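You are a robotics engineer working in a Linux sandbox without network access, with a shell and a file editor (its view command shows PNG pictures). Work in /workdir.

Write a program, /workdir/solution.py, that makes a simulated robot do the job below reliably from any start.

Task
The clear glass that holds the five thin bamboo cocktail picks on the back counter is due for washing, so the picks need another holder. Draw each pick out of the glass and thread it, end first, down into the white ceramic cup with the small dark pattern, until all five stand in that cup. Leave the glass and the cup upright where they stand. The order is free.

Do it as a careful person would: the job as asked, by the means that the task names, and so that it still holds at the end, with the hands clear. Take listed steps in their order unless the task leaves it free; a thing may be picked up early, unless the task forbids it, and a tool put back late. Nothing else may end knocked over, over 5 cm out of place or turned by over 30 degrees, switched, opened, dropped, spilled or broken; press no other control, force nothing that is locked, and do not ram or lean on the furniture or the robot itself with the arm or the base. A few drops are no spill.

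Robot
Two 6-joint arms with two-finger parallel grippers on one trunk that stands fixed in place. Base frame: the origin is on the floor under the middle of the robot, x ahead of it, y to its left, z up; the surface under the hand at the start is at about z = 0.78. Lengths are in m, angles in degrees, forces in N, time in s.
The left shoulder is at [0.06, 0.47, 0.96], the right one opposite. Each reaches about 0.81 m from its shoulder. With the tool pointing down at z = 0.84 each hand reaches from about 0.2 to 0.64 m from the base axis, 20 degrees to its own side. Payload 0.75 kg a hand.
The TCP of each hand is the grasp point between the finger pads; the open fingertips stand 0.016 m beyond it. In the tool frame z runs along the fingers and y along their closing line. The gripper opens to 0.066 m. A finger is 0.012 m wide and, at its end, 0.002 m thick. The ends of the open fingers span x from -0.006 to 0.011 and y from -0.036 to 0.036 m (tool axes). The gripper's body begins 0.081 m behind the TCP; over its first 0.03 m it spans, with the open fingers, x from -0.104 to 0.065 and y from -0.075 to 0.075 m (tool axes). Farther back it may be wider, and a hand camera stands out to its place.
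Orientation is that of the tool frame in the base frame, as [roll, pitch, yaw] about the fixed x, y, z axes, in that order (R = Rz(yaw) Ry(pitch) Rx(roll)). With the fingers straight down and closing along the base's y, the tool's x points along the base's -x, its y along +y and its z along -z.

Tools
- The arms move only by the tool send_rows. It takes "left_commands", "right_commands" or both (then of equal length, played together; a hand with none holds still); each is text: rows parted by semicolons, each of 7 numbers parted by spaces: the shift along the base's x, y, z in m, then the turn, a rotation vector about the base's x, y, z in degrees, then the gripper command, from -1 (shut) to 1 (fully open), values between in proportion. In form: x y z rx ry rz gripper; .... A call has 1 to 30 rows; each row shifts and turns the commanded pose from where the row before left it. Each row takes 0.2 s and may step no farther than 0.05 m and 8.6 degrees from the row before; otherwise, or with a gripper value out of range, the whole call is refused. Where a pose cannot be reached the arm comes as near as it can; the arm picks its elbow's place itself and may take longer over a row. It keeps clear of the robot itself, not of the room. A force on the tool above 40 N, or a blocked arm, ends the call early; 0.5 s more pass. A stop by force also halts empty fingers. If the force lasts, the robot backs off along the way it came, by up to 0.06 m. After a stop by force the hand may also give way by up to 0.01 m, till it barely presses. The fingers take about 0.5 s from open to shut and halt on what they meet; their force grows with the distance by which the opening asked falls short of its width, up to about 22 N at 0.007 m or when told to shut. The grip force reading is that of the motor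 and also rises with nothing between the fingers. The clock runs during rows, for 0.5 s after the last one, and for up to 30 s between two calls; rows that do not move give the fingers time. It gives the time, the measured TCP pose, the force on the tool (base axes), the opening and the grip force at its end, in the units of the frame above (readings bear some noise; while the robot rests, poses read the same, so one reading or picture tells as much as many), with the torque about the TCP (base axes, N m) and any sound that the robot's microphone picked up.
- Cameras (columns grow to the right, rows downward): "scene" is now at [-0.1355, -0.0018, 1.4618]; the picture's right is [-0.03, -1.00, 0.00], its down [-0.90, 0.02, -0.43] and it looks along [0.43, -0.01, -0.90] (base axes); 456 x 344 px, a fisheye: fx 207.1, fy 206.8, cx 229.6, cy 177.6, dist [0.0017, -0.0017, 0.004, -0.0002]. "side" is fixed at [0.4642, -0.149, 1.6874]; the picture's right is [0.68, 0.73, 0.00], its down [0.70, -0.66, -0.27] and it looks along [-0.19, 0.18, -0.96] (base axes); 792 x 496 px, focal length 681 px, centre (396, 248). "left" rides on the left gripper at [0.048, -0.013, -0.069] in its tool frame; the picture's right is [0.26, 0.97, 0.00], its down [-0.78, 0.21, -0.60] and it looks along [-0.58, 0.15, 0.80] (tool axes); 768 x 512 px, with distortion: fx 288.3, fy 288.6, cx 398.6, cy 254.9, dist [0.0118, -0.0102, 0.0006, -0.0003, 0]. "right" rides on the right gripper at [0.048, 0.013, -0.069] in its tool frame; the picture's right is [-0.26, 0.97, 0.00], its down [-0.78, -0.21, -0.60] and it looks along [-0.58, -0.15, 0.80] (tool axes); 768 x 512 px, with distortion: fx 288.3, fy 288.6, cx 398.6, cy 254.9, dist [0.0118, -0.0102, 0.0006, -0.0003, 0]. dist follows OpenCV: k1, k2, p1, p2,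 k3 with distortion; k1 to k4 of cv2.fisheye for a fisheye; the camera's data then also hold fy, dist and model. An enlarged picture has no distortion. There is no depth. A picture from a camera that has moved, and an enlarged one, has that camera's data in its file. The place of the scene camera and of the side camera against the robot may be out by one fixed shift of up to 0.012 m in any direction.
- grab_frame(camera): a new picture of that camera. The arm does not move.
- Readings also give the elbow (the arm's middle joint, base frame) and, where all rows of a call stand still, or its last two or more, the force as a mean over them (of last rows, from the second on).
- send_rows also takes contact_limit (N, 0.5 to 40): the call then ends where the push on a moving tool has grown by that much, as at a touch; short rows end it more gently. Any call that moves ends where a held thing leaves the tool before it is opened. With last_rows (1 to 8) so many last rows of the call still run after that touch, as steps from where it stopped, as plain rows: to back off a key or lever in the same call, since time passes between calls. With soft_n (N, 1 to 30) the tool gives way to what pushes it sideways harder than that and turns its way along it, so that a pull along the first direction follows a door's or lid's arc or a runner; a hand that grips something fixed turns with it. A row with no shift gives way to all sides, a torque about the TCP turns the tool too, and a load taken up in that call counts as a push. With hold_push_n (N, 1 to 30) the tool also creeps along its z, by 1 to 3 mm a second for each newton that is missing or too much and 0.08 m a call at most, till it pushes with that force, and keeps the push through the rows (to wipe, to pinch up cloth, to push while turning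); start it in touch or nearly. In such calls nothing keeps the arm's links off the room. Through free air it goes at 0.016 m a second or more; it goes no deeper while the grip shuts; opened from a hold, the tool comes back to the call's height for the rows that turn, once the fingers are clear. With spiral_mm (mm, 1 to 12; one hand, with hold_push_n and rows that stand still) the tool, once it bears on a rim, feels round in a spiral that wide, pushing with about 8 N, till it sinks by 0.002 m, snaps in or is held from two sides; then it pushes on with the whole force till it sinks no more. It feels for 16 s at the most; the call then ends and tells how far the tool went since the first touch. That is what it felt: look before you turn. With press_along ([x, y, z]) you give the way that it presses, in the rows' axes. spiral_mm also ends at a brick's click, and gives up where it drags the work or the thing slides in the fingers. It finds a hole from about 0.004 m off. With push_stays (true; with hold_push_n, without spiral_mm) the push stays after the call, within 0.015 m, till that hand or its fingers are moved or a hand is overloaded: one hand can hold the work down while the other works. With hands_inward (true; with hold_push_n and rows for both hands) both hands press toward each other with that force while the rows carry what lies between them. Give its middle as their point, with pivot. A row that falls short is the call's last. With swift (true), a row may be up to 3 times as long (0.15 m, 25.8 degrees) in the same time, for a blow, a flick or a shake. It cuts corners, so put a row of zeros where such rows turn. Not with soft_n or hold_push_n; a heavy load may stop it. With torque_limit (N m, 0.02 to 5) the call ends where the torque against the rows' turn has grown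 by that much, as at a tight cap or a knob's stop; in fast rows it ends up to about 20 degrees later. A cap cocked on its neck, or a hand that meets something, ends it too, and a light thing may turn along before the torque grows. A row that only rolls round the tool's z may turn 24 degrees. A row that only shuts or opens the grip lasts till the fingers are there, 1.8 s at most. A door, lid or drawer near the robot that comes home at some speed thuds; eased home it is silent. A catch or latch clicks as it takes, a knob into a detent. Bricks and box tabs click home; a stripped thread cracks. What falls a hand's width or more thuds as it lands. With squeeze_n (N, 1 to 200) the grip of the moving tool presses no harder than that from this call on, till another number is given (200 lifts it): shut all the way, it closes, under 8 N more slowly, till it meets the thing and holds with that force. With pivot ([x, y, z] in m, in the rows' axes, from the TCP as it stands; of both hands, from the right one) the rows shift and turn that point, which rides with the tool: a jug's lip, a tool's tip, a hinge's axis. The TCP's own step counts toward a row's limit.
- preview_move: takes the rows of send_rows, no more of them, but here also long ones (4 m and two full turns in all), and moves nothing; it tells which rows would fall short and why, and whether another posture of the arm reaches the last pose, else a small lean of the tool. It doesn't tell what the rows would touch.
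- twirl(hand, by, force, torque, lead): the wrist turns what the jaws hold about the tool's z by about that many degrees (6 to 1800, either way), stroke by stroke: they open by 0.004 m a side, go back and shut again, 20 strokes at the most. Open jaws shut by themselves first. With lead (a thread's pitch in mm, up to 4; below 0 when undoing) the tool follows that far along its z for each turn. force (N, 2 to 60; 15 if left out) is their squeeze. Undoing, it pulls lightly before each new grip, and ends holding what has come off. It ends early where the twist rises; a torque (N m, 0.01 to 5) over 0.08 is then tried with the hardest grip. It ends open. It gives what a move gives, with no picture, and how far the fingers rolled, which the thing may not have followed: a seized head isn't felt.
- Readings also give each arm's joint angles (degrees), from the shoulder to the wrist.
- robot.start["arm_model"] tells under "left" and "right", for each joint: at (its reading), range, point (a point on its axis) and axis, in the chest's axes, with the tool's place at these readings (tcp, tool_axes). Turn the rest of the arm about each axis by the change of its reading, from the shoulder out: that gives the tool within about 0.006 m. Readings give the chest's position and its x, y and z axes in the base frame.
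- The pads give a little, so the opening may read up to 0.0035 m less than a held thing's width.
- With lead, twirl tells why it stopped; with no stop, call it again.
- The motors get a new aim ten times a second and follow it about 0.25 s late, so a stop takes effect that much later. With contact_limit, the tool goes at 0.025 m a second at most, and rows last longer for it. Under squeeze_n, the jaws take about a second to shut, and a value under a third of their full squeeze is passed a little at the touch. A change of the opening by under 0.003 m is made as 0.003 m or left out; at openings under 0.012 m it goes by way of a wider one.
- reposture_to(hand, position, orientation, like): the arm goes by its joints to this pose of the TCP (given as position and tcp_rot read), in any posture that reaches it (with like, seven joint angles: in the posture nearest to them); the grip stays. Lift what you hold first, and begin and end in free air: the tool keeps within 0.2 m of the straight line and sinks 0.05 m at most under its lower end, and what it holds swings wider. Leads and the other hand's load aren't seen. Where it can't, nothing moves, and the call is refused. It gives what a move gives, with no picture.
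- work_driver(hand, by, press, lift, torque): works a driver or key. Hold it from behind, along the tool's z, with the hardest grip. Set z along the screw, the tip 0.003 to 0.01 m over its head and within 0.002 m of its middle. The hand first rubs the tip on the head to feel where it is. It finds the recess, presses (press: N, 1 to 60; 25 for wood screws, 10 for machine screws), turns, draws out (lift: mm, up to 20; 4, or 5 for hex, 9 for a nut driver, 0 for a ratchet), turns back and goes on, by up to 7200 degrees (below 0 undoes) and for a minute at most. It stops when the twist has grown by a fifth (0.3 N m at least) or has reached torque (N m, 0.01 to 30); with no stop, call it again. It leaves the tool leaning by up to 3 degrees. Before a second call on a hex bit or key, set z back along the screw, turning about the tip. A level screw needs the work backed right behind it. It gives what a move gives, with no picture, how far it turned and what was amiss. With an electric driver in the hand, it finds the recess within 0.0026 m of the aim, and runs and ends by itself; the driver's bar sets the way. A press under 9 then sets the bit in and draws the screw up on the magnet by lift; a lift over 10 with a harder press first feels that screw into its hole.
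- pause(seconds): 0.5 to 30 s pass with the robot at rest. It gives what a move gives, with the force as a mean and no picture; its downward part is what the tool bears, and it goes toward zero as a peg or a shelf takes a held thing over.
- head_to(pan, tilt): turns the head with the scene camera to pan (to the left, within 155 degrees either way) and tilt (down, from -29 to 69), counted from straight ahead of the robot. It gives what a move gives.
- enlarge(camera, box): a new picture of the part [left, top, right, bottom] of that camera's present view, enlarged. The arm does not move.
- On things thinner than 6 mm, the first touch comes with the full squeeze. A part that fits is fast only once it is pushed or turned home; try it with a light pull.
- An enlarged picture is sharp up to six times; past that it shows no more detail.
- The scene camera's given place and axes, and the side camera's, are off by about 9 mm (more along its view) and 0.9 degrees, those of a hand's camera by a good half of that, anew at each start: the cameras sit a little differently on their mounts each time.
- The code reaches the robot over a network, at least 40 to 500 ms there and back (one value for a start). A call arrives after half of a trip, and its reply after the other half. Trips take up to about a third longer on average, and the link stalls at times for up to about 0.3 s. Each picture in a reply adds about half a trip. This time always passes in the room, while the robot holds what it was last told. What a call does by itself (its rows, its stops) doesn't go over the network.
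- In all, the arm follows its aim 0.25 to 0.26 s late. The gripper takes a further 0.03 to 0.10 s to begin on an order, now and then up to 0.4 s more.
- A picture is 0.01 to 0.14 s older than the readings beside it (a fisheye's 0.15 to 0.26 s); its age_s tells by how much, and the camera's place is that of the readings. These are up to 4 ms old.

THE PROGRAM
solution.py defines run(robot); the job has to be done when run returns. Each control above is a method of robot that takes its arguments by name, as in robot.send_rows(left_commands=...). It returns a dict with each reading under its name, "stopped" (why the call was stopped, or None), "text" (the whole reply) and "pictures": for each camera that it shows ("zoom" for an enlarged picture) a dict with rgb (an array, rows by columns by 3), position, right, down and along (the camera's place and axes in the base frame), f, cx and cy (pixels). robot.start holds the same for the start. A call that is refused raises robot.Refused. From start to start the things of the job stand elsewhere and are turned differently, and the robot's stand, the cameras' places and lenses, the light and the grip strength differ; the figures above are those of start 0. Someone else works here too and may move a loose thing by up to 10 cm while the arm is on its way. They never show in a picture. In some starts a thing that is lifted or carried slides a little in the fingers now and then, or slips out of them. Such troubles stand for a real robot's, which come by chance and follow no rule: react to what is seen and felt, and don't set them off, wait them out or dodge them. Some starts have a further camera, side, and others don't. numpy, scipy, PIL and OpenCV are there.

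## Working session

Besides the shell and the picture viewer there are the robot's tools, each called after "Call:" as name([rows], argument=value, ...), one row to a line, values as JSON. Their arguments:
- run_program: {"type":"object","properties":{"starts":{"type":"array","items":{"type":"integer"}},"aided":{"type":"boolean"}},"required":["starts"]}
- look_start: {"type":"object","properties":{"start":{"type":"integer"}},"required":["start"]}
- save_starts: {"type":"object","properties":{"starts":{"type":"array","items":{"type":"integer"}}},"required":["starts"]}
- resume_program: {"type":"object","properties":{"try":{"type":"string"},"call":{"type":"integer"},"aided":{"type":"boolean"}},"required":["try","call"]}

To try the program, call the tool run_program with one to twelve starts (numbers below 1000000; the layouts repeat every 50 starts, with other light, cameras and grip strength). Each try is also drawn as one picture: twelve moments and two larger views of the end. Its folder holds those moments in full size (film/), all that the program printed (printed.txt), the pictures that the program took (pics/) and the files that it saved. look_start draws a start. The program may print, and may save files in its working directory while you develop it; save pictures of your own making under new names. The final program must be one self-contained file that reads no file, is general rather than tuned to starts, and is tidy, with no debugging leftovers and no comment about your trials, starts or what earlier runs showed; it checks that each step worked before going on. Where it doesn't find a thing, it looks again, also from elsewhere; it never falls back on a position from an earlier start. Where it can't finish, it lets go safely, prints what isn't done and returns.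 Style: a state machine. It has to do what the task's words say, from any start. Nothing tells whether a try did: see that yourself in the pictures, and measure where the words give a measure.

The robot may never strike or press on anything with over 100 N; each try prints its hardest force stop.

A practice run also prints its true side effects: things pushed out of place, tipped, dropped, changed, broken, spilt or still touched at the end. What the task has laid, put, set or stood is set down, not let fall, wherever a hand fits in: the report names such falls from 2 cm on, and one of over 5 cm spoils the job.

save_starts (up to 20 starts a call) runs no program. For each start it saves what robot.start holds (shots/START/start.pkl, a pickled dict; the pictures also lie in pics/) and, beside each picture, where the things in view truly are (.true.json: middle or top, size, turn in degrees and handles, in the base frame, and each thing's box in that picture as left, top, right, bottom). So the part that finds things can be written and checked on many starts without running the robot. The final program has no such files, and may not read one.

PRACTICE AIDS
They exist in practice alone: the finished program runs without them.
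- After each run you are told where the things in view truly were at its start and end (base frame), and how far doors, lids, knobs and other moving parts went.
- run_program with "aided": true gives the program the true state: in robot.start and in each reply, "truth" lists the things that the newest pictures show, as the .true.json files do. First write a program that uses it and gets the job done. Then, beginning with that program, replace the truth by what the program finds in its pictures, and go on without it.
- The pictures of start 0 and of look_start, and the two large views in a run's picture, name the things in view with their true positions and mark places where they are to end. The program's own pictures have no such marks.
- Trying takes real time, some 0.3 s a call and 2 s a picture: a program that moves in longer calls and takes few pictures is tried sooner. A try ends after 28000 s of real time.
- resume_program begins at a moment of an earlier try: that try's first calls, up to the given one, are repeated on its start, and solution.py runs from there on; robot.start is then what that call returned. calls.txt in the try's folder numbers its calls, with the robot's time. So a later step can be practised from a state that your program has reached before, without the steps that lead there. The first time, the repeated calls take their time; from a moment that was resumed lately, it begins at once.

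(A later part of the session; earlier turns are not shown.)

```bash
cd /workdir && cat src/c_arm.py src/d_plan.py
```

```text
# ---------------------------------------------------------------- the arms

def tool_axes(closing, line, angle):
    """Tool axes that close across a line, with the fingers at an angle to its downward way."""
    along = np.sin(angle)[..., None] * np.cross(closing, line) - np.cos(angle)[..., None] * line
    return np.stack([np.cross(closing, along), closing + 0 * along, along], -1)


class Arm:
    """Moves one arm. A pose is (place, axes) of the TCP, as the cameras see it."""

    JOINTS = [0, 1, 3, 4, 5, 6]
    FRICTION_LAG = np.radians([0.14, 0.98, 0.58, 0.05, 0.15, 0.15])
    WRIST, REACH = 0.2, 0.585           # TCP to wrist, and the farthest wrist from the shoulder

    def __init__(self, robot, hand):
        self.robot, self.hand = robot, hand
        model, chest = robot.start["arm_model"][hand], np.array(robot.start["chest position"])
        self.zero = np.radians(model["at"])[self.JOINTS]
        self.pivots = np.array(model["point"])[self.JOINTS] + chest
        self.hinges = unit(np.array(model["axis"])[self.JOINTS])
        self.tool = np.array(model["tcp"]) + chest, turn(turn_of(np.transpose(model["tool_axes"])))
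        self.shoulder = self.pivots[1]
        self.take(robot.start)
        self.aim, self.opening = self.reading, self.width
        self.sag, self.way = np.zeros(6), np.zeros(6)
        self.forget()
        view, (place, axes) = View(robot.start["pictures"][hand]), self.reading
        self.camera = axes.T @ (view.place - place), axes.T @ view.axes

    def take(self, reply):
        axes = Rotation.from_euler("xyz", reply[self.hand + "_tcp_rot"], degrees=True).as_matrix()
        self.reading = np.array(reply[self.hand + "_position"]), axes
        self.angles = np.radians(reply[self.hand + "_joint angles"])[self.JOINTS]
        self.width = reply[self.hand + "_width"]

    @property
    def pose(self):
        return shifted(self.reading, self.error(self.angles))

    def error(self, angles):
        """From the reading to the true pose, at these joint angles."""
        return self.effects(angles) @ self.faults

    def effects(self, angles):
        """What typical faults do to the pose: of each joint, the stand, the camera and the scale."""
        (place, axes), slopes = self.forward(angles)
        return np.column_stack([0.04 * slopes, 0.012 * np.eye(6, 3), np.kron(np.diag([0.003, 0.01]), axes),
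                                np.r_[0.02 * (place - MIDDLE), 0, 0, 0]])

    def forget(self):
        self.faults, self.doubt = np.zeros(16), np.eye(16)

    def set_camera(self, view):
        """Puts the view's camera where the arm believes it, and masks the fingers in it."""
        place, axes = self.pose
        view.place, view.axes = place + axes @ self.camera[0], axes @ self.camera[1]
        view.hidden = self.fingers_in(view)
        view.posture = self.reading, self.angles

    def learn_from(self, view):
        """Updates the faults, as a Kalman filter, with a located view of the hand's camera."""
        reading, angles = view.posture
        axes = view.axes @ self.camera[1].T
        seen = difference((view.place - axes @ self.camera[0], axes), reading)
        effects, doubt = self.effects(angles), self.doubt + 0.03 ** 2 * np.eye(16)
        noise = np.diag(np.repeat([0.0008, 0.003], 3) ** 2)
        gain = doubt @ effects.T @ np.linalg.inv(effects @ doubt @ effects.T + noise)
        self.faults = self.faults + gain @ (seen - effects @ self.faults)
        self.doubt = doubt - gain @ effects @ doubt

    def fingers_in(self, view):
        place, axes = self.pose
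        mask = False
        for side in (-1, 1):
            (outer, front), _, (back, inner) = finger_edges(self.width, side)
            roots = [front + 2.2 * (outer - front), back + 2.2 * (inner - back)]
            points = np.array([front, back, *roots, roots[0] + [0, 0.08 * side, 0]])
            mask = mask | view.cover(place + points @ axes.T)
        return grow(mask, 4)

    def heading(self, point):
        return unit(flat(point - self.shoulder))

    def pose_at(self, place, lean, yaw=0.0):
        """The pose whose fingers lean away from the shoulder, with the camera beneath."""
        closing = turn(np.radians(yaw) * UP) @ np.cross(UP, self.heading(place))
        return self.within_reach(place, tool_axes(closing, UP, np.radians(lean)), place)

    def looking_at(self, point, lean, yaw):
        """A pose whose camera sees the point clear of the fingers and of the picture's edge."""
        axes = tool_axes(turn(np.radians(yaw) * UP) @ np.cross(UP, self.heading(point)), UP, np.radians(lean))
        return self.within_reach(point - axes @ (self.camera[0] + [-0.055, 0, 0.265]), axes, point)

    def stretch(self, place, axes):
        error = self.error(self.angles)
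        return norm(place - error[:3] - self.WRIST * axes[..., 2] @ turn(error[3:]) - self.shoulder)

    def within_reach(self, place, axes, pivot):
        """The pose, pitched about the pivot by as much as the arm's length asks for."""
        hinge = np.cross(self.heading(place), UP)
        for angle in np.radians(np.arange(45)):
            pitch = turn(angle * hinge)
            pose = pivot + pitch @ (place - pivot), pitch @ axes
            if self.stretch(*pose) < self.REACH:
                break
        return pose

    def forward(self, angles):
        """The tool's pose at these joint angles, and how it changes with them."""
        axes, shift, hinges, pivots = np.eye(3), np.zeros(3), [], []
        for hinge, pivot, step in zip(self.hinges, self.pivots, turn(self.hinges * (angles - self.zero)[:, None])):
            hinges.append(axes @ hinge)
            pivots.append(axes @ pivot + shift)
            axes, shift = axes @ step, shift + axes @ (pivot - step @ pivot)
        place = axes @ self.tool[0] + shift
        return (place, axes @ self.tool[1]), np.hstack([np.cross(hinges, place - pivots), hinges]).T

    def inverse(self, pose, angles):
        for _ in range(12):
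            reached, slopes = self.forward(angles)
            error = difference(pose, reached)
            if np.abs(error).max() < 1e-5:
                break
            angles = angles + np.clip(solve(slopes, error), -0.3, 0.3)
        return angles, slopes

    def send(self, steps):
        """Plays the steps as rows; false if the robot stopped early."""
        grip = np.clip(self.opening / 0.033 - 1, -1, 1)
        for k in range(0, len(steps), 30):
            rows = [" ".join("%.5f" % v for v in (*step[:3], *np.degrees(step[3:]), grip)) for step in steps[k:k + 30]]
            reply = self.robot.send_rows(**{self.hand + "_commands": "; ".join(rows)})
            self.take(reply)
            if reply["stopped"]:
                self.aim, self.way = self.reading, np.zeros(6)
                return False
        return True

    def grip(self, opening):
        self.opening = opening
        self.send([np.zeros(6)] * 3)

    def move(self, *path, step=0.04):
        """Goes through the poses, aiming ahead of friction and sag; true if it got there."""
        angles = turned_at = self.inverse(self.reading, self.angles)[0]
        steps = []
        for pose in subdivide([self.pose, *path], step, 6.0):
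            for _ in range(2):
                reading = shifted(pose, -self.error(angles))
                angles, slopes = self.inverse(reading, angles)
            moves = np.abs(angles - turned_at) > np.radians(0.12)
            self.way = np.where(moves, np.sign(angles - turned_at), self.way)
            turned_at = np.where(moves, angles, turned_at)
            lead = slopes @ (self.FRICTION_LAG * self.way - self.sag)
            for aim in subdivide([self.aim, shifted(reading, lead)], 0.049, 8.4):
                steps.append(difference(aim, self.aim))
                self.aim = aim
        if not self.send(steps + [np.zeros(6)]):
            return False
        if norm(self.pose[0] - path[-1][0]) > 0.018:
            return False
        lag = solve(self.inverse(self.reading, self.angles)[1], difference(self.reading, self.aim))
        self.sag += 0.6 * np.clip(lag + self.FRICTION_LAG * self.way - self.sag, -0.03, 0.03)
        return True


# ---------------------------------------------------------------- planning

GRASP_OPENING, RELEASE_OPENING = 0.018, 0.014
RELEASE_Z = FLOOR_Z + 0.005     # of a pick's foot
TRAVEL_Z = 0.946                # what travels stays above the picks' tops


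def clearance(places, axes, points, opening):
    """The least distance from the gripper, with the gap between its fingers, to points and counter."""
    x, y, z = np.moveaxis((points - places[:, None]) @ axes, -1, 0)
    back = np.maximum(FINGER_END - z, 0)
    fingers = np.max([z - FINGER_END, x - 0.010 - 0.2 * back, -x - 0.001 - 0.15 * back,
                      0.92 * (np.abs(y) - opening / 2 - 0.002 - 0.42 * back)], 0)
    body = np.max([z + 0.081, x - 0.065, -x - 0.104, np.abs(y) - 0.075], 0)
    camera = np.sqrt((x - 0.055) ** 2 + np.maximum(np.abs(y) - 0.013, 0) ** 2 + (z + 0.078) ** 2) - 0.028
    gaps = np.min([fingers, body - 0.005, camera - 0.003], 0).min(1)
    return np.minimum(gaps, underside(places, axes) - COUNTER_Z - 0.005)


def underside(places, axes):
    """The height of the lowest corner of the gripper's body."""
    corners = lattice([-0.104, 0.075], [-0.075, 0.075], [-0.078]).reshape(-1, 3)
    return places[:, 2] + (axes[:, 2] @ corners.T).min(1)


def obstacles(picks, cup, glass):
    """Points on the picks and on the walls of both vessels."""
    walls = [circle(centre - depth * UP, radius - taper * depth, 24)
             for centre, radius, taper in ((cup, CUP_RADIUS - 0.002, 0), (glass, GLASS_RADIUS - 0.002, 0.08))
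             for depth in (0.002, 0.035, 0.07)]
    return np.vstack(walls + [pick.points(36)[12:] for pick in picks])


def crowding(gap):
    """The cost of a small or missing gap."""
    return np.maximum(0.009 - gap, 0) * 700 + np.maximum(0.003 - gap, 0) * 3000


def awkwardness(arm, places, axes):
    """The cost of a stretched arm, of a hand turned out of the arm's plane, and of a low one."""
    stretch = arm.stretch(places, axes)
    yaw = np.degrees(np.arccos(np.clip((axes[..., 1] * np.cross(UP, arm.heading(places))).sum(-1), -1, 1)))
    unfit = (stretch > arm.REACH) | (yaw > 140)
    low = np.clip(0.93 - underside(places, axes), 0, 0.03)
    return np.maximum(stretch - 0.565, 0) * 100 + np.minimum(yaw / 30, (yaw / 30) ** 2) + low * 200 + 1000 * unfit


def grasp_pose(pick, axes, depth):
    """The pose with the pick between the pads, drawn slightly off the rim that it leans on."""
    closing = unit(axes[..., 1] - (axes[..., 1] @ pick.axis)[..., None] * pick.axis)
    axes = turn(np.cross(axes[..., 1], closing)) @ axes
    inward = closing * (closing @ -unit(flat(pick.axis)))[..., None] * 0.002
    return pick.top - np.multiply.outer(depth, pick.axis) + inward - axes @ PAD, axes


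def plan_grasp(arm, pick, others, cup, glass):
    """The cheapest way for the arm to take the pick: cost, tool axes and depth below its top."""
    spin, angle, depth = lattice(np.radians(np.arange(0, 360, 10)), np.radians(np.arange(5, 60, 4)),
                                 [0.014, 0.009, 0.004]).reshape(-1, 3).T
    closing = np.outer(np.cos(spin), pick.thin) + np.outer(np.sin(spin), pick.wide)
    places, axes = grasp_pose(pick, tool_axes(closing, pick.axis, angle), depth)
    needed = 4 + np.degrees(np.arcsin(np.clip((norm(flat(cup - arm.shoulder)) - 0.565) / arm.WRIST, 0, 1)))
    cost = awkwardness(arm, places, axes) + (0.014 - depth) * 500
    cost += np.abs(np.degrees(angle) - max(needed, 18)) / 8 + max(needed - 25, 0) / 4
    cost += 2 * np.sin(2 * spin) ** 2 + 3 * np.sin(spin) ** 2
    best = np.argsort(cost)[:400]
    cost[best] += crowding(clearance(places[best], axes[best], obstacles(others, cup, glass), GRASP_OPENING))
    best = best[cost[best].argmin()]
    return cost[best], axes[best], depth[best]


def drawing_path(arm, pick):
    """Poses that take the held pick off the rim and straight out of the glass."""
    place, axes = arm.pose
    first = 0.025 * pick.axis - 0.007 * unit(flat(pick.axis))
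    onward = UP + flat(pick.axis) * (0.6 if pick.axis[2] < 0.96 else -0.2)
    path = []
    for rise in np.linspace(0, TRAVEL_Z - pick.foot[2] - first[2], 6):
        lifted = Pick(pick.foot + first + rise * onward, pick.axis)
        path.append(arm.within_reach(place + first + rise * onward, axes, gate(lifted)))
    return path


def gate(pick):
    """Where the pick passes the rims' height, or its foot once that is higher."""
    return pick.at_height(max(RIM_Z, pick.foot[2]))


def plan_threading(arm, held, others, cup, glass):
    """The pose in which the held pick stands on a free side of the cup, leaning outward."""
    bearing, yaw = np.radians(lattice(np.arange(0, 360, 10), np.arange(-180, 180, 10)).reshape(-1, 2).T)
    outward = np.column_stack([np.cos(bearing), np.sin(bearing), 0 * bearing])
    feet = flat(cup) + 0.015 * outward + RELEASE_Z * UP
    lines = unit(cup + 0.025 * outward - feet)
    closing = unit(np.cross(lines, turn(yaw[:, None] * UP) @ arm.heading(cup)))
    gripped = unit(np.array([0, 1, 0]) - held.axis[1] * held.axis)
    axes = tool_axes(closing, lines, 0 * yaw) @ tool_axes(gripped, held.axis, np.zeros(())).T
    places = feet - axes @ held.foot
    cost = awkwardness(arm, places, axes)
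    for other in others:
        gaps = norm(np.cross(other.points()[:, None] - feet, lines))
        cost += crowding(gaps.min(0) - 0.005) * 0.5 + np.maximum(0.05 - gaps[-1], 0) * 60
    best = np.argsort(cost)[:400]
    cost[best] += crowding(clearance(places[best], axes[best], obstacles(others, cup, glass), RELEASE_OPENING) - 0.003)
    best = best[cost[best].argmin()]
    return places[best], axes[best]


def threading_path(arm, held, goal):
    """Poses that lead the held pick's foot down through the cup's middle and then out to the goal."""
    stood = held.carried_by(goal)
    path = []
    for z in np.r_[np.linspace(TRAVEL_Z, RELEASE_Z + 0.05, 5), RELEASE_Z + 0.015, RELEASE_Z]:
        inward = np.interp(z - RELEASE_Z, [0.015, 0.05], [0, 0.012])
        foot = stood.at_height(z) - inward * unit(flat(stood.axis))
        path.append(arm.within_reach(goal[0] + foot - stood.foot, goal[1], gate(Pick(foot, stood.axis))))
    return path
```

```bash
cd /workdir && cat src/e_job.py src/z_dev.py src/z_probe.py
```

```text
# ---------------------------------------------------------------- the job

class Job:
    """A state machine: each state is a method that gives the next state, or None at the end."""

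    HEAD_BOX = [165, 105, 295, 235]
    SAFE_Z = 1.03

    def __init__(self, robot):
        self.robot = robot
        self.arms = [Arm(robot, hand) for hand in ("left", "right")]
        self.arm = self.counter = self.head_camera = self.cup = self.glass = None
        self.views, self.picks = [], []
        self.target = self.grasp = self.held = self.goal = None
        self.placed = self.rounds = self.doubts = self.tries = 0
        self.trouble = None

    def run(self):
        state = self.set_up
        while state:
            state = state()

    # Helpers

    def head_view(self):
        view = View(self.robot.enlarge(camera="scene", box=self.HEAD_BOX)["pictures"]["zoom"])
        if self.head_camera:
            view.place, view.axes = self.head_camera
        return view

    def hand_picture(self, arm):
        return View(self.robot.grab_frame(camera=arm.hand)["pictures"][arm.hand])

    def locate(self, arm, view, reaches):
        """Finds the hand's true pose from its view of the counter; false if the pattern won't fit."""
        arm.set_camera(view)
        found = self.counter.locate(view, reaches) > (0.2 if reaches is WIDE else 0.12)
        if found:
            arm.learn_from(view)
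        else:
            arm.set_camera(view)
        return found

    def hand_view(self, arm):
        view = self.hand_picture(arm)
        self.locate(arm, view, NARROW)
        return view

    def look_around(self, arm):
        """Takes pictures of the glass and of the cup, from other sides after each doubt."""
        lean, yaw = ((0, 0), (-8, 25), (8, -25))[self.doubts % 3]
        for thing, more in ((self.glass, 20), (self.cup, 10)):
            arm.move(arm.looking_at(flat(MIDDLE if thing is None else thing) + 0.86 * UP, lean + more, yaw))
            yield self.hand_picture(arm)
        self.park(arm)

    def rise(self, arm):
        """Backs the hand out along its fingers and lifts it, if it is low."""
        place, axes = arm.pose
        if place[2] < self.SAFE_Z - 0.03:
            out = place - 0.05 * axes[:, 2]
            above = flat(out) + max(out[2], self.SAFE_Z) * UP
            arm.move(arm.within_reach(out, axes, out), arm.within_reach(above, axes, above), step=0.02)

    def park(self, arm):
        self.rise(arm)
        arm.opening = 0.066
        arm.move(arm.pose_at(np.array([0.32, 0.36 * np.sign(arm.shoulder[1]), 1.1]), 12))

    def in_cup(self, pick):
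        return pick.axis[2] > 0.7 and norm(pick.at_height(RIM_Z) - self.cup) < CUP_RADIUS \
            and norm(flat(pick.foot - self.cup)) < CUP_RADIUS + 0.005

    def others(self, pick):
        return [other for other in self.picks if other is not pick]

    def let_go(self):
        self.arm.grip(RELEASE_OPENING)
        self.held = None

    def see_target(self):
        """Refines the target with a close view; false if it is not where it was."""
        view = self.hand_view(self.arm)
        far = [v for v in self.views if norm(flat(v.place - view.place)) > 0.09]
        others = self.others(self.target)
        self.target = fit_pick(self.target, others, [view] + far)
        self.picks = others + [self.target]
        return confirms(view, self.target, self.cup)

    def see_held(self):
        """Measures the held pick and the cup anew; false if the fingers are empty."""
        views = [self.hand_view(self.arm), self.head_view()]
        self.follow_cup(views[1])
        pick = find_held(self.held.carried_by(self.arm.pose), self.arm.pose, views, self.views[-1])
        if pick is not None:
            self.held = pick.seen_from(self.arm.pose)
        return pick is not None or self.arm.width > 0.001

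    def follow_cup(self, head):
        """Notes where the cup now stands, with the picks in it, unless it is hidden."""
        cup = find_cup(head)
        if cup is not None:
            self.picks = [Pick(p.foot + cup - self.cup, p.axis, p.wide) if self.in_cup(p) else p for p in self.picks]
            self.cup = cup

    # States

    def set_up(self):
        """Clears the head's view, then finds how the cameras truly sit."""
        self.robot.head_to(pan=0, tilt=50)
        for arm in self.arms:
            self.park(arm)
        head = self.head_view()
        self.counter, self.cup = Counter(head), find_cup(head)
        located = {}
        for arm in self.arms:
            views = [View(self.robot.start["pictures"][arm.hand])]
            for view in self.look_around(arm):
                views.append(view)
                arm.camera = find_mount(views, arm.width, *arm.camera), arm.camera[1]
                if self.locate(arm, view, WIDE):
                    located[view] = arm
            arm.forget()
        self.counter.level(head, list(located))
        for view, arm in located.items():
            arm.learn_from(view)
        self.head_camera, self.views = (head.place, head.axes), list(located)
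        return self.recognise

    def survey(self):
        """Looks at the vessels with both hands, the one that has just worked first."""
        self.views = []
        for arm in sorted(self.arms, key=lambda arm: arm is not self.arm):
            self.rise(arm)
            arm.opening = 0.066
            self.views += [view for view in self.look_around(arm) if self.locate(arm, view, WIDE)]
        return self.recognise

    def recognise(self):
        """Finds the cup and all picks, and decides what is left to do."""
        self.views.append(self.head_view())
        cup = find_cup(self.views[-1])
        self.cup = self.cup if cup is None else cup
        self.picks = [] if cup is None else find_picks(self.views, cup)
        left = [pick for pick in self.picks if not self.in_cup(pick)]
        if left:
            self.glass = np.median([pick.at_height(RIM_Z) - 0.03 * unit(flat(pick.axis)) for pick in left], 0)
        self.rounds += 1
        if self.picks and not left and max(len(self.picks), self.placed) >= PICKS:
            return self.finish
        if self.rounds > 25 or self.doubts > 4:
            self.trouble = "only %d of the %d picks are seen to stand in the cup" % (len(self.picks) - len(left), PICKS)
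            return self.finish
        if not left:
            self.doubts += 1
            return self.survey
        return self.choose

    def choose(self):
        """Chooses the arm and the pick that allow the freest grasp."""
        plans = [(plan_grasp(arm, pick, self.others(pick), self.cup, self.glass), arm, pick)
                 for pick in self.picks if not self.in_cup(pick) for arm in self.arms]
        (cost, *self.grasp), self.arm, self.target = min(plans, key=lambda plan: plan[0][0])
        if cost > 500:
            self.trouble = "a pick is out of reach"
            return self.finish
        return self.approach

    def approach(self):
        """Lines the fingers up above the pick, then slides them down on either side of it."""
        arm = self.arm
        place, axes = grasp_pose(self.target, *self.grasp)
        gap = max(0.04, (TRAVEL_Z + 0.01 - place[2]) / -axes[2, 2])
        above = flat(place - gap * axes[:, 2]) + self.SAFE_Z * UP
        arm.opening = GRASP_OPENING
        arm.move(arm.within_reach(above, axes, above))
        if self.line_up(gap, [0.003, 0.0025, 0.01]) and self.line_up(0.0, [0.004, 0.002, 0.005]):
            return self.draw
        self.doubts += 1
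        return self.survey

    def line_up(self, gap, tolerance):
        """Moves and looks until the hand is this far behind its grasp; false if that fails."""
        for _ in range(4):
            place, axes = grasp_pose(self.target, *self.grasp)
            if not (self.arm.move((place - gap * axes[:, 2], axes), step=0.012) and self.see_target()):
                return False
            place, axes = grasp_pose(self.target, *self.grasp)
            miss = norm(((place - self.arm.pose[0]) @ axes - gap * UP) / tolerance)
            if miss < 1:
                break
        return miss < 2

    def draw(self):
        """Pinches the pick and draws it out."""
        arm = self.arm
        arm.grip(0.0)
        held = self.target.seen_from(arm.pose)
        self.held = Pick(held.foot * [1, 0, 1], held.axis * [1, 0, 1], [1, 0, 0] if arm.width < 0.005 else [0, 1, 0])
        self.picks = self.others(self.target)
        self.tries = 0
        arm.move(*drawing_path(arm, self.held.carried_by(arm.pose)), step=0.02)
        return self.carry

    def carry(self):
        """Brings the pick's foot above the cup, until the pictures show it there."""
        arm = self.arm
        for _ in range(4):
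            self.goal = plan_threading(arm, self.held, self.picks, self.cup, self.glass)
            arm.move(threading_path(arm, self.held, self.goal)[0], step=0.025)
            cup, foot = self.cup, self.held.foot
            if not self.see_held():
                self.let_go()
                self.doubts += 1
                return self.survey
            if norm(self.cup - cup) < 0.01 and norm(self.held.foot - foot) < 0.015:
                break
        return self.thread

    def thread(self):
        """Lowers the pick to the cup's bottom, and lets it go only if it got there."""
        arm = self.arm
        self.goal = plan_threading(arm, self.held, self.picks, self.cup, self.glass)
        path = threading_path(arm, self.held, self.goal)
        arrived = arm.move(*path[:-1], step=0.018) and arm.move(path[-1], step=0.008)
        self.follow_cup(self.head_view())
        pick = self.held.carried_by(arm.pose)
        self.tries += 1
        if self.in_cup(pick) and (pick.foot[2] < FLOOR_Z + 0.016 if arrived else self.tries > 2 and pick.foot[2] < 0.83):
            self.let_go()
            self.placed, self.doubts = self.placed + 1, 0
            return self.survey
        if self.tries > 5:
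            self.trouble = "a pick would not go into the cup"
            return self.finish
        arm.move(*[pose for pose in path[::-1] if pose[0][2] > arm.pose[0][2]] or path[:1], step=0.02)
        return self.carry

    def finish(self):
        if self.trouble:
            print("Not done: %s." % self.trouble)
        else:
            print("All %d picks stand in the cup." % PICKS)


def run(robot):
    Job(robot).run()


# ======================= development wrapper (not part of the solution)
import pickle, traceback, time as _time
TXT = []; REC = []; SNAP = []
np.set_printoptions(precision=1, suppress=True, linewidth=200)
def say(*a): TXT.append(' '.join(str(x) for x in a))
def _pk(p): return 'top%s tilt %.0f az %.0f' % (np.round(p.top * 1000).astype(int), np.degrees(np.arccos(p.axis[2])), np.degrees(np.arctan2(p.axis[1], p.axis[0])))
class Spy:
    def __init__(s, robot): s.r = robot; s.start = robot.start; s.Refused = robot.Refused; s.n = 0; s.t = 0; s.truth = None
    def __getattr__(s, name):
        def call(**kw):
            o = getattr(s.r, name)(**kw); s.n += 1; s.t = o.get('time', s.t); s.last = o
            if o.get('truth'): s.truth = o['truth']
            rec = dict(o); rec['pictures'] = {k: {a: b for a, b in v.items() if a != 'rgb'} for k, v in (o.get('pictures') or {}).items()}
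            REC.append((name, kw, rec))
            if o.get('stopped'): say('  STOPPED', s.n, o['stopped'])
            return o
        return call
def _wrap(cls, name, after):
    f = getattr(cls, name)
    def g(self, *a, **k):
        r = f(self, *a, **k); after(self, r, *a, **k); return r
    g.__name__ = name; setattr(cls, name, g)
def _wrapf(name, after):
    f = globals()[name]
    def g(*a, **k):
        r = f(*a, **k); after(r, *a, **k); return r
    globals()[name] = g
def _mv(s, r, *path, **k):
    d = difference(s.pose, path[-1]); say('   #%d t%.0f' % (s.robot.n, s.robot.t), s.hand, 'move', r, np.round(path[-1][0], 3).tolist(), 'lean %.0f' % np.degrees(np.arccos(-path[-1][1][2, 2])), 'err', d[:3] * 1000, np.degrees(d[3:]), 'sag', np.degrees(s.sag), 'w', s.width)
_wrap(Arm, 'move', _mv)
_wrap(Arm, 'grip', lambda s, r, w: say('   #%d grip' % s.robot.n, w, '->', s.width, s.robot.last[s.hand + '_finger_force']))
_q = []
_wrap(Counter, 'locate', lambda s, r, v, reach: _q.append(round(float(r), 2)))
def _loc(s, r, arm, view, *a):
    e = arm.error(arm.angles); say('   #%d locate' % s.robot.n, arm.hand, r, list(_q), 'off', e[:3] * 1000, 'twist', np.degrees(e[3:]), 'innov', _inn[-1] if r else ''); _q.clear()
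_inn = []
_learn0 = Arm.learn_from
def _learn(s, view):
    reading, angles = view.posture; axes = view.axes @ s.camera[1].T
    d = difference((view.place - axes @ s.camera[0], axes), reading) - s.error(angles); _inn.append('%.1f/%.1f' % (1000 * norm(d[:3]), np.degrees(norm(d[3:])))); _learn0(s, view)
Arm.learn_from = _learn
_wrap(Job, 'locate', _loc)
def _pic(s, r, *a): r.call = s.robot.n
_wrap(Job, 'hand_picture', _pic); _wrap(Job, 'head_view', _pic)
def _snap(tag, views, picks, cup, extra=None):
    SNAP.append(dict(tag=tag, views=[(v.call, v.place.copy(), v.axes.copy(), np.packbits(v.hidden)) for v in views], picks=[(p.foot, p.axis, p.wide) for p in picks], cup=cup, extra=extra))
def _rec(s, r):
    _snap('survey', s.views, s.picks, s.cup, s.robot.truth)
    say('  cup', None if s.cup is None else s.cup * 1000, 'glass', None if s.glass is None else s.glass * 1000, 'snap', len(SNAP) - 1)
    for p in s.picks: say('    ', 'CUP ' if s.in_cup(p) else 'out ', _pk(p))
    if s.robot.truth: say('   truth', [(t['name'][:5], np.round(np.array(t['centre']) * 1000).astype(int).tolist(), t.get('tilt')) for t in s.robot.truth if t['name'] in ('bamboo pick', 'water glass', 'patterned cup')])
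_wrap(Job, 'recognise', _rec)
def _cho(s, r):
    if s.target is None: return
    pl, ax = grasp_pose(s.target, *s.grasp)
    say('  chose', s.arm.hand, _pk(s.target), 'depth', s.grasp[1], 'inhand %.0f' % np.degrees(np.arccos(-ax[:, 2] @ s.target.axis)), 'misalign %.0f' % np.degrees(np.arccos(abs(ax[:, 1] @ s.target.thin))),
        'yaw %.0f' % np.degrees(np.arccos(ax[:, 1] @ np.cross(UP, s.arm.heading(pl)))), 'clear %.1f' % (1000 * clearance(pl[None], ax[None], obstacles(s.others(s.target), s.cup, s.glass), GRASP_OPENING)[0]))
_wrap(Job, 'choose', _cho)
def _see(s, r): say('   target', r, _pk(s.target), 'miss', difference(grasp_pose(s.target, *s.grasp), s.arm.pose)[:3] @ s.arm.pose[1] * 1000)
_wrap(Job, 'see_target', _see)
def _sup(r, view, pick, cup):
    v = Witness(view, cup).ask(pick.points()[None, 14:-1]); _snap('target', [view], [pick], cup); say('   support', (v > .5).sum(), (v < -.5).sum(), 'snap', len(SNAP) - 1)
_wrapf('confirms', _sup)
def _held(r, exp, pose, views, before):
    _snap('held', views + [before], [exp] + ([r] if r else []), None, pose); say('   held', None if r is None else (r.foot - exp.foot) @ pose[1] * 1000, None if r is None else (r.top - exp.top) @ pose[1] * 1000, 'snap', len(SNAP) - 1)
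_wrapf('find_held', _held)
_wrapf('find_cup', lambda r, v: say('   find_cup', None if r is None else r[:2] * 1000))
_wrapf('find_mount', lambda r, *a: say('   mount', r * 1000))
def _thr(r, arm, held, others, cup, glass):
    p = held.carried_by(r); say('   goal', _pk(p), 'foot', (p.foot - cup)[:2] * 1000, 'lean %.0f' % np.degrees(np.arccos(-r[1][2, 2])), 'clear %.1f' % (1000 * clearance(r[0][None], r[1][None], obstacles(others, cup, glass), RELEASE_OPENING)[0]))
_wrapf('plan_threading', _thr)
def _let(s):
    if s.held is not None: p = s.held.carried_by(s.arm.pose); say('   release', _pk(p), 'foot', (p.foot - flat(s.cup)) * 1000)
    _let0(s)
_let0 = Job.let_go; Job.let_go = _let
def _run(s):
    state = s.set_up; seq = []
    while state:
        t = _time.process_time(); say(state.__name__.upper()); seq.append(state.__name__[:3]); state = state(); say('   cpu %.1f' % (_time.process_time() - t))
    print('t=%.0f' % s.robot.t, 'calls', s.robot.n, ' '.join(seq).replace('cho app dra car thr sur rec', '*'))
Job.run = _run
def run(robot):
    try: Job(Spy(robot)).run()
    except Exception: say(traceback.format_exc()); print(traceback.format_exc()[-600:])
    finally:
        open('log.txt', 'w').write('\n'.join(TXT) + '\n')
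        st = dict(robot.start); st['pictures'] = {k: v for k, v in st['pictures'].items() if k in ('left', 'right')}
        pickle.dump(dict(rec=REC, snap=SNAP, start=st), open('log.pkl', 'wb'))

def _probe(s, tag):
    s.robot.enlarge(camera="scene", box=s.HEAD_BOX)
    T = s.robot.truth or []
    cups = [t for t in T if t['name'] == 'patterned cup']
    if cups:
        c = np.array(cups[0]['centre'])
        say('   probe', tag, '#%d' % s.robot.n, sorted((np.round((np.array(t['centre']) - c * [1, 1, 0]) * 1000).astype(int).tolist(), t.get('tilt')) for t in T if t['name'] == 'bamboo pick' and norm(flat(np.array(t['centre']) - c)) < 0.045))
_let1 = Job.let_go
def _let2(s):
    _probe(s, 'held'); _let1(s); _probe(s, 'open')
Job.let_go = _let2
```

```bash
cd /workdir && ls runs | tail -20; grep -n "" runs/010_start6/log.txt | awk -F: '{print}' | grep -n -A28 "CHOOSE" | head -150 | cut -c1-220
```

```text
007_start21
007_start23
007_start25
007_start3
007_start4
007_start5
008_start2
008_start21
009_start1
009_start2
009_start21
009_start3
010_start0
010_start10
010_start4
010_start5
010_start6
010_start7
010_start8
010_start9
30:30:CHOOSE
31-31:  chose left top[397  22 927] tilt 6 az 123 depth 0.014 inhand 17 misalign 0 yaw 1 clear 9.7
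32-32:   cpu 0.0
33-33:APPROACH
34-34:   #16 t33 left move True [0.39, 0.032, 1.03] lean 23 err [-1.9  0.6 -6. ] [ 0.3  0.3 -0.3] sag [-0.5  0.4 -0.2  1.3  0.5 -0.9] w 0.0178
35-35:   #17 t35 left move True [0.39, 0.032, 0.956] lean 23 err [-3.4  0.8 -5.8] [ 0.8  0.5 -0.4] sag [-0.4  0.5  0.1  1.3  0.7 -1. ] w 0.0178
36-36:   #18 locate left True [0.3] off [4.2 9.2 3.4] twist [-1.   2.7  3.1] innov 1.8/0.1
37-37:   support 14 0 snap 1
38-38:   target True top[397  22 927] tilt 6 az 122 miss [-4.8  3.5 36.8]
39-39:   #19 t37 left move True [0.39, 0.032, 0.956] lean 23 err [ 1.8 -2.8  2.4] [-0.5 -0.2  0. ] sag [-0.4  0.7 -0.4  1.4  0.7 -1. ] w 0.0178
40-40:   #20 locate left True [0.3] off [4.2 9.  3.5] twist [-1.1  2.8  3.1] innov 0.4/0.1
41-41:   support 14 0 snap 2
42-42:   target True top[397  23 927] tilt 7 az 117 miss [ 4.7  1.2 41.5]
43-43:   #21 t38 left move True [0.39, 0.032, 0.956] lean 23 err [-1.   1.6 -5.8] [ 0.5  0.5 -0.3] sag [-0.4  0.9 -0.2  1.5  0.7 -1.3] w 0.0178
44-44:   #22 locate left True [0.28] off [4.  8.9 3.3] twist [-1.1  2.7  3.1] innov 0.4/0.1
45-45:   support 14 0 snap 3
46-46:   target True top[397  22 927] tilt 6 az 117 miss [-4.6 -0.2 35.8]
47-47:   #23 t40 left move True [0.39, 0.032, 0.956] lean 23 err [ 1.9 -1.8  1.7] [-0.4 -0.3 -0.1] sag [-0.5  1.  -0.4  1.6  0.6 -1.4] w 0.0178
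48-48:   #24 locate left True [0.31] off [4.2 8.9 3.6] twist [-1.1  2.8  3. ] innov 0.4/0.1
49-49:   support 14 0 snap 4
50-50:   target True top[398  22 927] tilt 6 az 117 miss [ 3.4 -0.3 41.5]
51-51:   #25 t43 left move True [0.399, 0.019, 0.918] lean 23 err [-1.1  0.7  4.2] [-0.5 -0.3  0.2] sag [-0.5  0.5 -0.   1.6  0.4 -1.3] w 0.0178
52-52:   #26 locate left True [0.25] off [4.5 8.7 3. ] twist [-1.1  2.7  3.2] innov 0.8/0.0
53-53:   support 14 0 snap 5
54-54:   target True top[397  22 927] tilt 7 az 119 miss [0.7 0.7 4.1]
55-55:   cpu 2.2
56-56:DRAW
57-57:   #27 grip 0.0 -> 0.0019 32.8
58-58:   #28 t48 left move True [0.401, 0.013, 1.079] lean 23 err [ 0.7 -1.5 -1.1] [ 0.2 -0.2  0.5] sag [-0.3  0.8 -0.4  1.3  0.5 -0.9] w 0.0019
--
100:100:CHOOSE
101-101:  chose left top[428  22 927] tilt 7 az 61 depth 0.014 inhand 21 misalign 20 yaw 54 clear 9.9
102-102:   cpu 0.0
103-103:APPROACH
104-104:   #50 t84 left move True [0.432, 0.038, 1.03] lean 29 err [-0.9 -0.4 -8.5] [1.6 1.2 0.6] sag [-0.4  1.1 -1.3  0.8  2.   0. ] w 0.0178
105-105:   #51 t86 left move True [0.432, 0.038, 0.956] lean 28 err [-1.7  2.9 -7. ] [1.  0.9 0.3] sag [-0.4  1.2 -1.   0.6  2.1  0.3] w 0.0178
106-106:   #52 locate left True [0.29] off [3.4 7.8 6.7] twist [-0.9  2.8  2.3] innov 1.2/0.5
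107-107:   support 14 0 snap 8
108-108:   target True top[427  21 927] tilt 7 az 63 miss [-5.7  2.  38.3]
109-109:   #53 t88 left move True [0.431, 0.038, 0.956] lean 28 err [ 0.3  1.3 -6.2] [ 0.4  0.6 -0. ] sag [-0.5  1.6 -1.   0.7  2.3  0.2] w 0.0178
110-110:   #54 locate left True [0.28] off [3.4 8.  6.8] twist [-1.   2.9  2.3] innov 0.4/0.2
111-111:   support 14 0 snap 9
112-112:   target True top[427  21 927] tilt 7 az 63 miss [-4.4  0.3 37.9]
113-113:   #55 t90 left move True [0.431, 0.038, 0.956] lean 28 err [-1.3  0.6 -6.3] [ 0.6  0.5 -0.2] sag [-0.4  2.  -0.9  0.6  2.4  0.2] w 0.0178
114-114:   #56 locate left True [0.28] off [3.5 8.  6.9] twist [-1.   2.9  2.3] innov 0.4/0.1
115-115:   support 14 0 snap 10
116-116:   target True top[427  21 927] tilt 7 az 63 miss [-3.5  1.6 37.3]
117-117:   #57 t92 left move True [0.431, 0.038, 0.956] lean 28 err [ 2.8 -3.4  4.3] [-0.5 -0.8 -0.3] sag [-0.4  2.2 -1.8  0.5  2.5  0.1] w 0.0178
118-118:   #58 locate left True [0.3] off [3.8 8.3 7. ] twist [-1.   3.   2.3] innov 0.6/0.1
119-119:   support 14 0 snap 11
120-120:   target True top[427  21 927] tilt 7 az 63 miss [ 4.5 -4.2 45.3]
121-121:   cpu 1.9
122-122:SURVEY
123-123:   #59 t94 left move True [0.441, 0.057, 1.03] lean 28 err [ 0.8 -0.8 -0.4] [-0.1  0.  -0.1] sag [-0.4  2.4 -2.1  0.5  2.6  0.1] w 0.0178
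124-124:   #60 t98 left move True [0.383, 0.02, 1.039] lean 12 err [-1.9 -2.9  7.5] [-2.  -1.1 -0.8] sag [-0.3  1.3 -1.1  0.7  1.6 -0. ] w 0.0659
125-125:   #61 locate left True [0.51] off [4.2 9.6 4.2] twist [-0.9  2.4  2.5] innov 2.3/0.2
126-126:   #62 t100 left move True [0.44, 0.115, 1.043] lean 2 err [-0.3 -2.2  2.5] [-0.9 -0.8 -0. ] sag [-0.2  0.9 -0.5  0.7  0.8  0.1] w 0.0659
127-127:   #63 locate left True [0.39] off [3.9 9.8 4.6] twist [-0.9  2.1  2.4] innov 0.7/0.3
128-128:   #64 t104 left move True [0.32, 0.36, 1.1] lean 12 err [-1.6  1.7  4.3] [-0.4 -0.4 -0.2] sag [-0.4  0.4 -0.6  0.9  1.  -0.2] w 0.0659
--
145:145:CHOOSE
146-146:  chose left top[427  22 927] tilt 7 az 60 depth 0.014 inhand 17 misalign 10 yaw 51 clear 9.9
147-147:   cpu 0.0
148-148:APPROACH
149-149:   #71 t120 left move True [0.431, 0.035, 1.03] lean 26 err [-0.7  1.3 -7.5] [1.1 1.  0.1] sag [-0.4  0.9 -0.7  0.8  1.4  0. ] w 0.0178
150-150:   #72 t122 left move True [0.431, 0.035, 0.956] lean 24 err [-2.1  1.  -4.6] [ 0.5  0.4 -0.3] sag [-0.3  1.  -0.4  0.8  1.5 -0.1] w 0.0178
151-151:   #73 locate left True [0.32] off [3.6 8.  6.7] twist [-0.9  2.9  2.4] innov 0.3/0.1
152-152:   support 14 0 snap 13
153-153:   target True top[427  22 927] tilt 7 az 61 miss [-2.6  2.3 37.3]
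154-154:   #74 t124 left move True [0.43, 0.035, 0.956] lean 24 err [ 0.5 -2.2  2.2] [-0.1 -0.1 -0. ] sag [-0.2  1.2 -1.   0.7  1.8  0.1] w 0.0178
155-155:   #75 locate left True [0.3] off [3.8 8.2 6.8] twist [-1.   2.9  2.3] innov 0.4/0.1
156-156:   support 14 0 snap 14
157-157:   target True top[427  22 927] tilt 7 az 61 miss [ 2.7 -1.2 42.6]
158-158:   #76 t126 left move True [0.426, 0.019, 0.918] lean 24 err [-0.3  3.2 -1.8] [ 0.5  0.1 -0.1] sag [-0.3  1.1 -0.7  0.6  1.9 -0. ] w 0.0178
159-159:   #77 locate left True [0.32] off [3.7 7.6 6.1] twist [-0.9  2.9  2.5] innov 0.7/0.1
160-160:   support 13 0 snap 15
161-161:   target True top[428  22 927] tilt 7 az 60 miss [-3.2  1.4 -0.8]
162-162:   #78 t128 left move True [0.426, 0.019, 0.918] lean 24 err [ 1.1 -2.1  1.7] [-0.   0.1 -0.3] sag [-0.3  1.5 -1.7  0.6  2.5  0. ] w 0.0178
163-163:   #79 locate left True [0.32] off [3.8 7.7 6.5] twist [-0.9  2.9  2.4] innov 0.5/0.1
164-164:   support 14 0 snap 16
165-165:   target True top[427  22 927] tilt 7 az 61 miss [ 2.5 -1.7  1.2]
166-166:   #80 t130 left move True [0.426, 0.019, 0.918] lean 24 err [-2.4  1.7 -7.6] [0.4 0.7 0.3] sag [-0.3  1.6 -1.   0.7  2.1  0.1] w 0.0178
167-167:   #81 locate left True [0.31] off [3.8 7.5 6.4] twist [-0.9  2.9  2.5] innov 0.1/0.1
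168-168:   support 13 1 snap 17
169-169:   target True top[428  22 927] tilt 7 az 60 miss [-4.2  2.5 -6.6]
170-170:   #82 t132 left move True [0.426, 0.019, 0.918] lean 24 err [ 1.1 -2.   5.4] [-0.4 -0.3 -0.2] sag [-0.3  1.6 -1.5  0.7  2.4  0.1] w 0.0178
171-171:   #83 locate left True [0.32] off [3.8 7.7 6.5] twist [-1.   2.9  2.4] innov 0.1/0.1
172-172:   support 14 0 snap 18
173-173:   target True top[428  22 927] tilt 7 az 60 miss [ 3.8 -1.4  4.3]
--
219:219:CHOOSE
220-220:  chose left top[412 -44 927] tilt 6 az -95 depth 0.014 inhand 33 misalign 20 yaw 5 clear 8.5
221-221:   cpu 0.0
222-222:APPROACH
223-223:   #107 t174 left move True [0.402, -0.028, 1.03] lean 28 err [-3.3 -2.5 -8.2] [ 0.4  0.6 -0. ] sag [-0.6  0.6 -0.4  1.3  0.6 -0.8] w 0.0178
224-224:   #108 t176 left move True [0.402, -0.028, 0.956] lean 28 err [-2.1  2.3 -4.6] [ 0.6  0.5 -0.1] sag [-0.6  0.6  0.   1.4  0.7 -0.9] w 0.0178
225-225:   #109 locate left True [0.4] off [5.1 8.8 3.1] twist [-1.1  2.9  3. ] innov 1.7/0.2
226-226:   support 14 0 snap 21
227-227:   target True top[412 -44 927] tilt 6 az -96 miss [-4.7  2.1 40.5]
228-228:   #110 t178 left move True [0.402, -0.028, 0.956] lean 28 err [ 0.7 -1.7  1.8] [-0.3 -0.1 -0.3] sag [-0.6  0.7 -0.3  1.6  0.7 -1.1] w 0.0178
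229-229:   #111 locate left True [0.43] off [5.2 8.8 3.4] twist [-1.2  2.9  2.9] innov 0.5/0.1
230-230:   support 14 0 snap 22
231-231:   target True top[412 -44 927] tilt 7 az -96 miss [ 2.9  0.4 43.2]
232-232:   #112 t180 left move True [0.414, -0.044, 0.919] lean 28 err [-2.3  0.5 -1.1] [ 0.  -0.1 -0.2] sag [-0.5  0.5  0.2  1.6  0.4 -1.2] w 0.0178
233-233:   #113 locate left True [0.36] off [5.6 8.6 3.2] twist [-1.2  2.8  3.1] innov 0.4/0.1
234-234:   support 14 0 snap 23
235-235:   target True top[413 -44 927] tilt 7 az -96 miss [-1.9  2.1  0.1]
236-236:   #114 t182 left move True [0.414, -0.043, 0.919] lean 28 err [-2.2  0.  -1. ] [-0.1 -0.1 -0.3] sag [-0.4  0.3  0.7  1.7  0.  -1.3] w 0.0178
237-237:   #115 locate left True [0.36] off [5.6 8.6 3.2] twist [-1.2  2.9  3.1] innov 0.1/0.1
238-238:   support 14 0 snap 24
239-239:   target True top[413 -44 927] tilt 7 az -96 miss [-1.5  2.  -0.2]
240-240:   #116 t184 left move True [0.414, -0.043, 0.919] lean 28 err [-0.3  0.  -0.4] [ 0.3  0.1 -0.1] sag [-0.4  0.4  0.5  1.6  0.3 -1.3] w 0.0178
241-241:   #117 locate left True [0.36] off [5.4 8.5 3.2] twist [-1.2  2.8  3. ] innov 0.4/0.1
242-242:   support 14 0 snap 25
243-243:   target True top[413 -44 927] tilt 7 az -96 miss [-0.4  0.5 -0.2]
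244-244:   cpu 2.2
245-245:DRAW
246-246:   #118 grip 0.0 -> 0.0019 32.8
247-247:   #119 t189 left move True [0.411, -0.031, 1.077] lean 31 err [ 3.9 -2.4 -0.3] [-0.  -0.   0.4] sag [-0.5  1.3 -0.5  1.6  1.  -1.2] w 0.0019
--
289:289:CHOOSE
290-290:  chose left top[446  -1 927] tilt 7 az 12 depth 0.014 inhand 25 misalign 80 yaw 15 clear 9.2
291-291:   cpu 0.0
292-292:APPROACH
293-293:   #141 t225 left move True [0.441, 0.013, 1.03] lean 26 err [-1.4  0.9 -7.1] [0.8 1.  0.2] sag [-0.7  0.9 -0.7  1.3  1.1 -0.9] w 0.0178
294-294:   #142 t227 left move True [0.441, 0.013, 0.956] lean 24 err [-3.2  0.8 -5.9] [ 0.9  0.6 -0.1] sag [-0.5  1.1 -0.5  1.2  1.3 -0.7] w 0.0178
295-295:   #143 locate left True [0.28] off [4.3 7.9 4.9] twist [-1.1  2.8  2.5] innov 0.7/0.1
296-296:   support 14 0 snap 28
297-297:   target True top[446  -1 927] tilt 7 az 12 miss [-4.9  2.4 36.3]
298-298:   #144 t229 left move True [0.442, 0.013, 0.956] lean 24 err [ 1.6 -1.2  0. ] [-0.1 -0.4 -0.2] sag [-0.5  1.2 -0.7  1.1  1.2 -0.8] w 0.0178
299-299:   #145 locate left True [0.32] off [4.3 7.9 5. ] twist [-1.1  2.8  2.5] innov 0.2/0.2
300-300:   support 14 0 snap 29
301-301:   target True top[446  -1 927] tilt 7 az 12 miss [ 1.9 -1.1 40.5]
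302-302:   #146 t231 left move True [0.444, -0.004, 0.918] lean 24 err [-2.   0.   1.1] [-0.2 -0.4  0. ] sag [-0.4  0.7  0.   1.   0.6 -0.9] w 0.0178
303-303:   #147 locate left True [0.27] off [4.5 7.5 4.7] twist [-1.1  2.9  2.6] innov 0.5/0.1
304-304:   support 14 0 snap 30
305-305:   target True top[447  -1 927] tilt 7 az 14 miss [-0.4  2.4  1.1]
306-306:   #148 t233 left move True [0.445, -0.004, 0.918] lean 24 err [-1.4  0.  -0.8] [0.1 0.3 0.1] sag [-0.4  0.7  0.1  1.1  0.6 -0.7] w 0.0178
307-307:   #149 locate left True [0.26] off [4.5 7.5 4.7] twist [-1.1  2.9  2.7] innov 0.1/0.1
308-308:   support 14 0 snap 31
309-309:   target True top[447  -1 927] tilt 8 az 13 miss [-1.   1.1 -0.6]
310-310:   cpu 1.7
311-311:DRAW
312-312:   #150 grip 0.0 -> 0.0059 33.1
313-313:   #151 t238 left move True [0.428, 0.005, 1.076] lean 30 err [ 1.4 -3.6 -6.9] [0.8 0.8 0.2] sag [-0.3  1.8 -0.9  1.   1.6 -0.3] w 0.0059
314-314:   cpu 0.0
315-315:CARRY
316-316:   goal top[463 126 932] tilt 6 az 50 foot [ 9.6 11.5] lean 26 clear 15.1
317-317:   #152 t240 left move True [0.467, 0.127, 1.076] lean 26 err [1.4 2.6 2.2] [-0.5 -0.7 -0.2] sag [-0.5  1.4 -0.4  1.2  1.1 -0.8] w 0.0059
--
```

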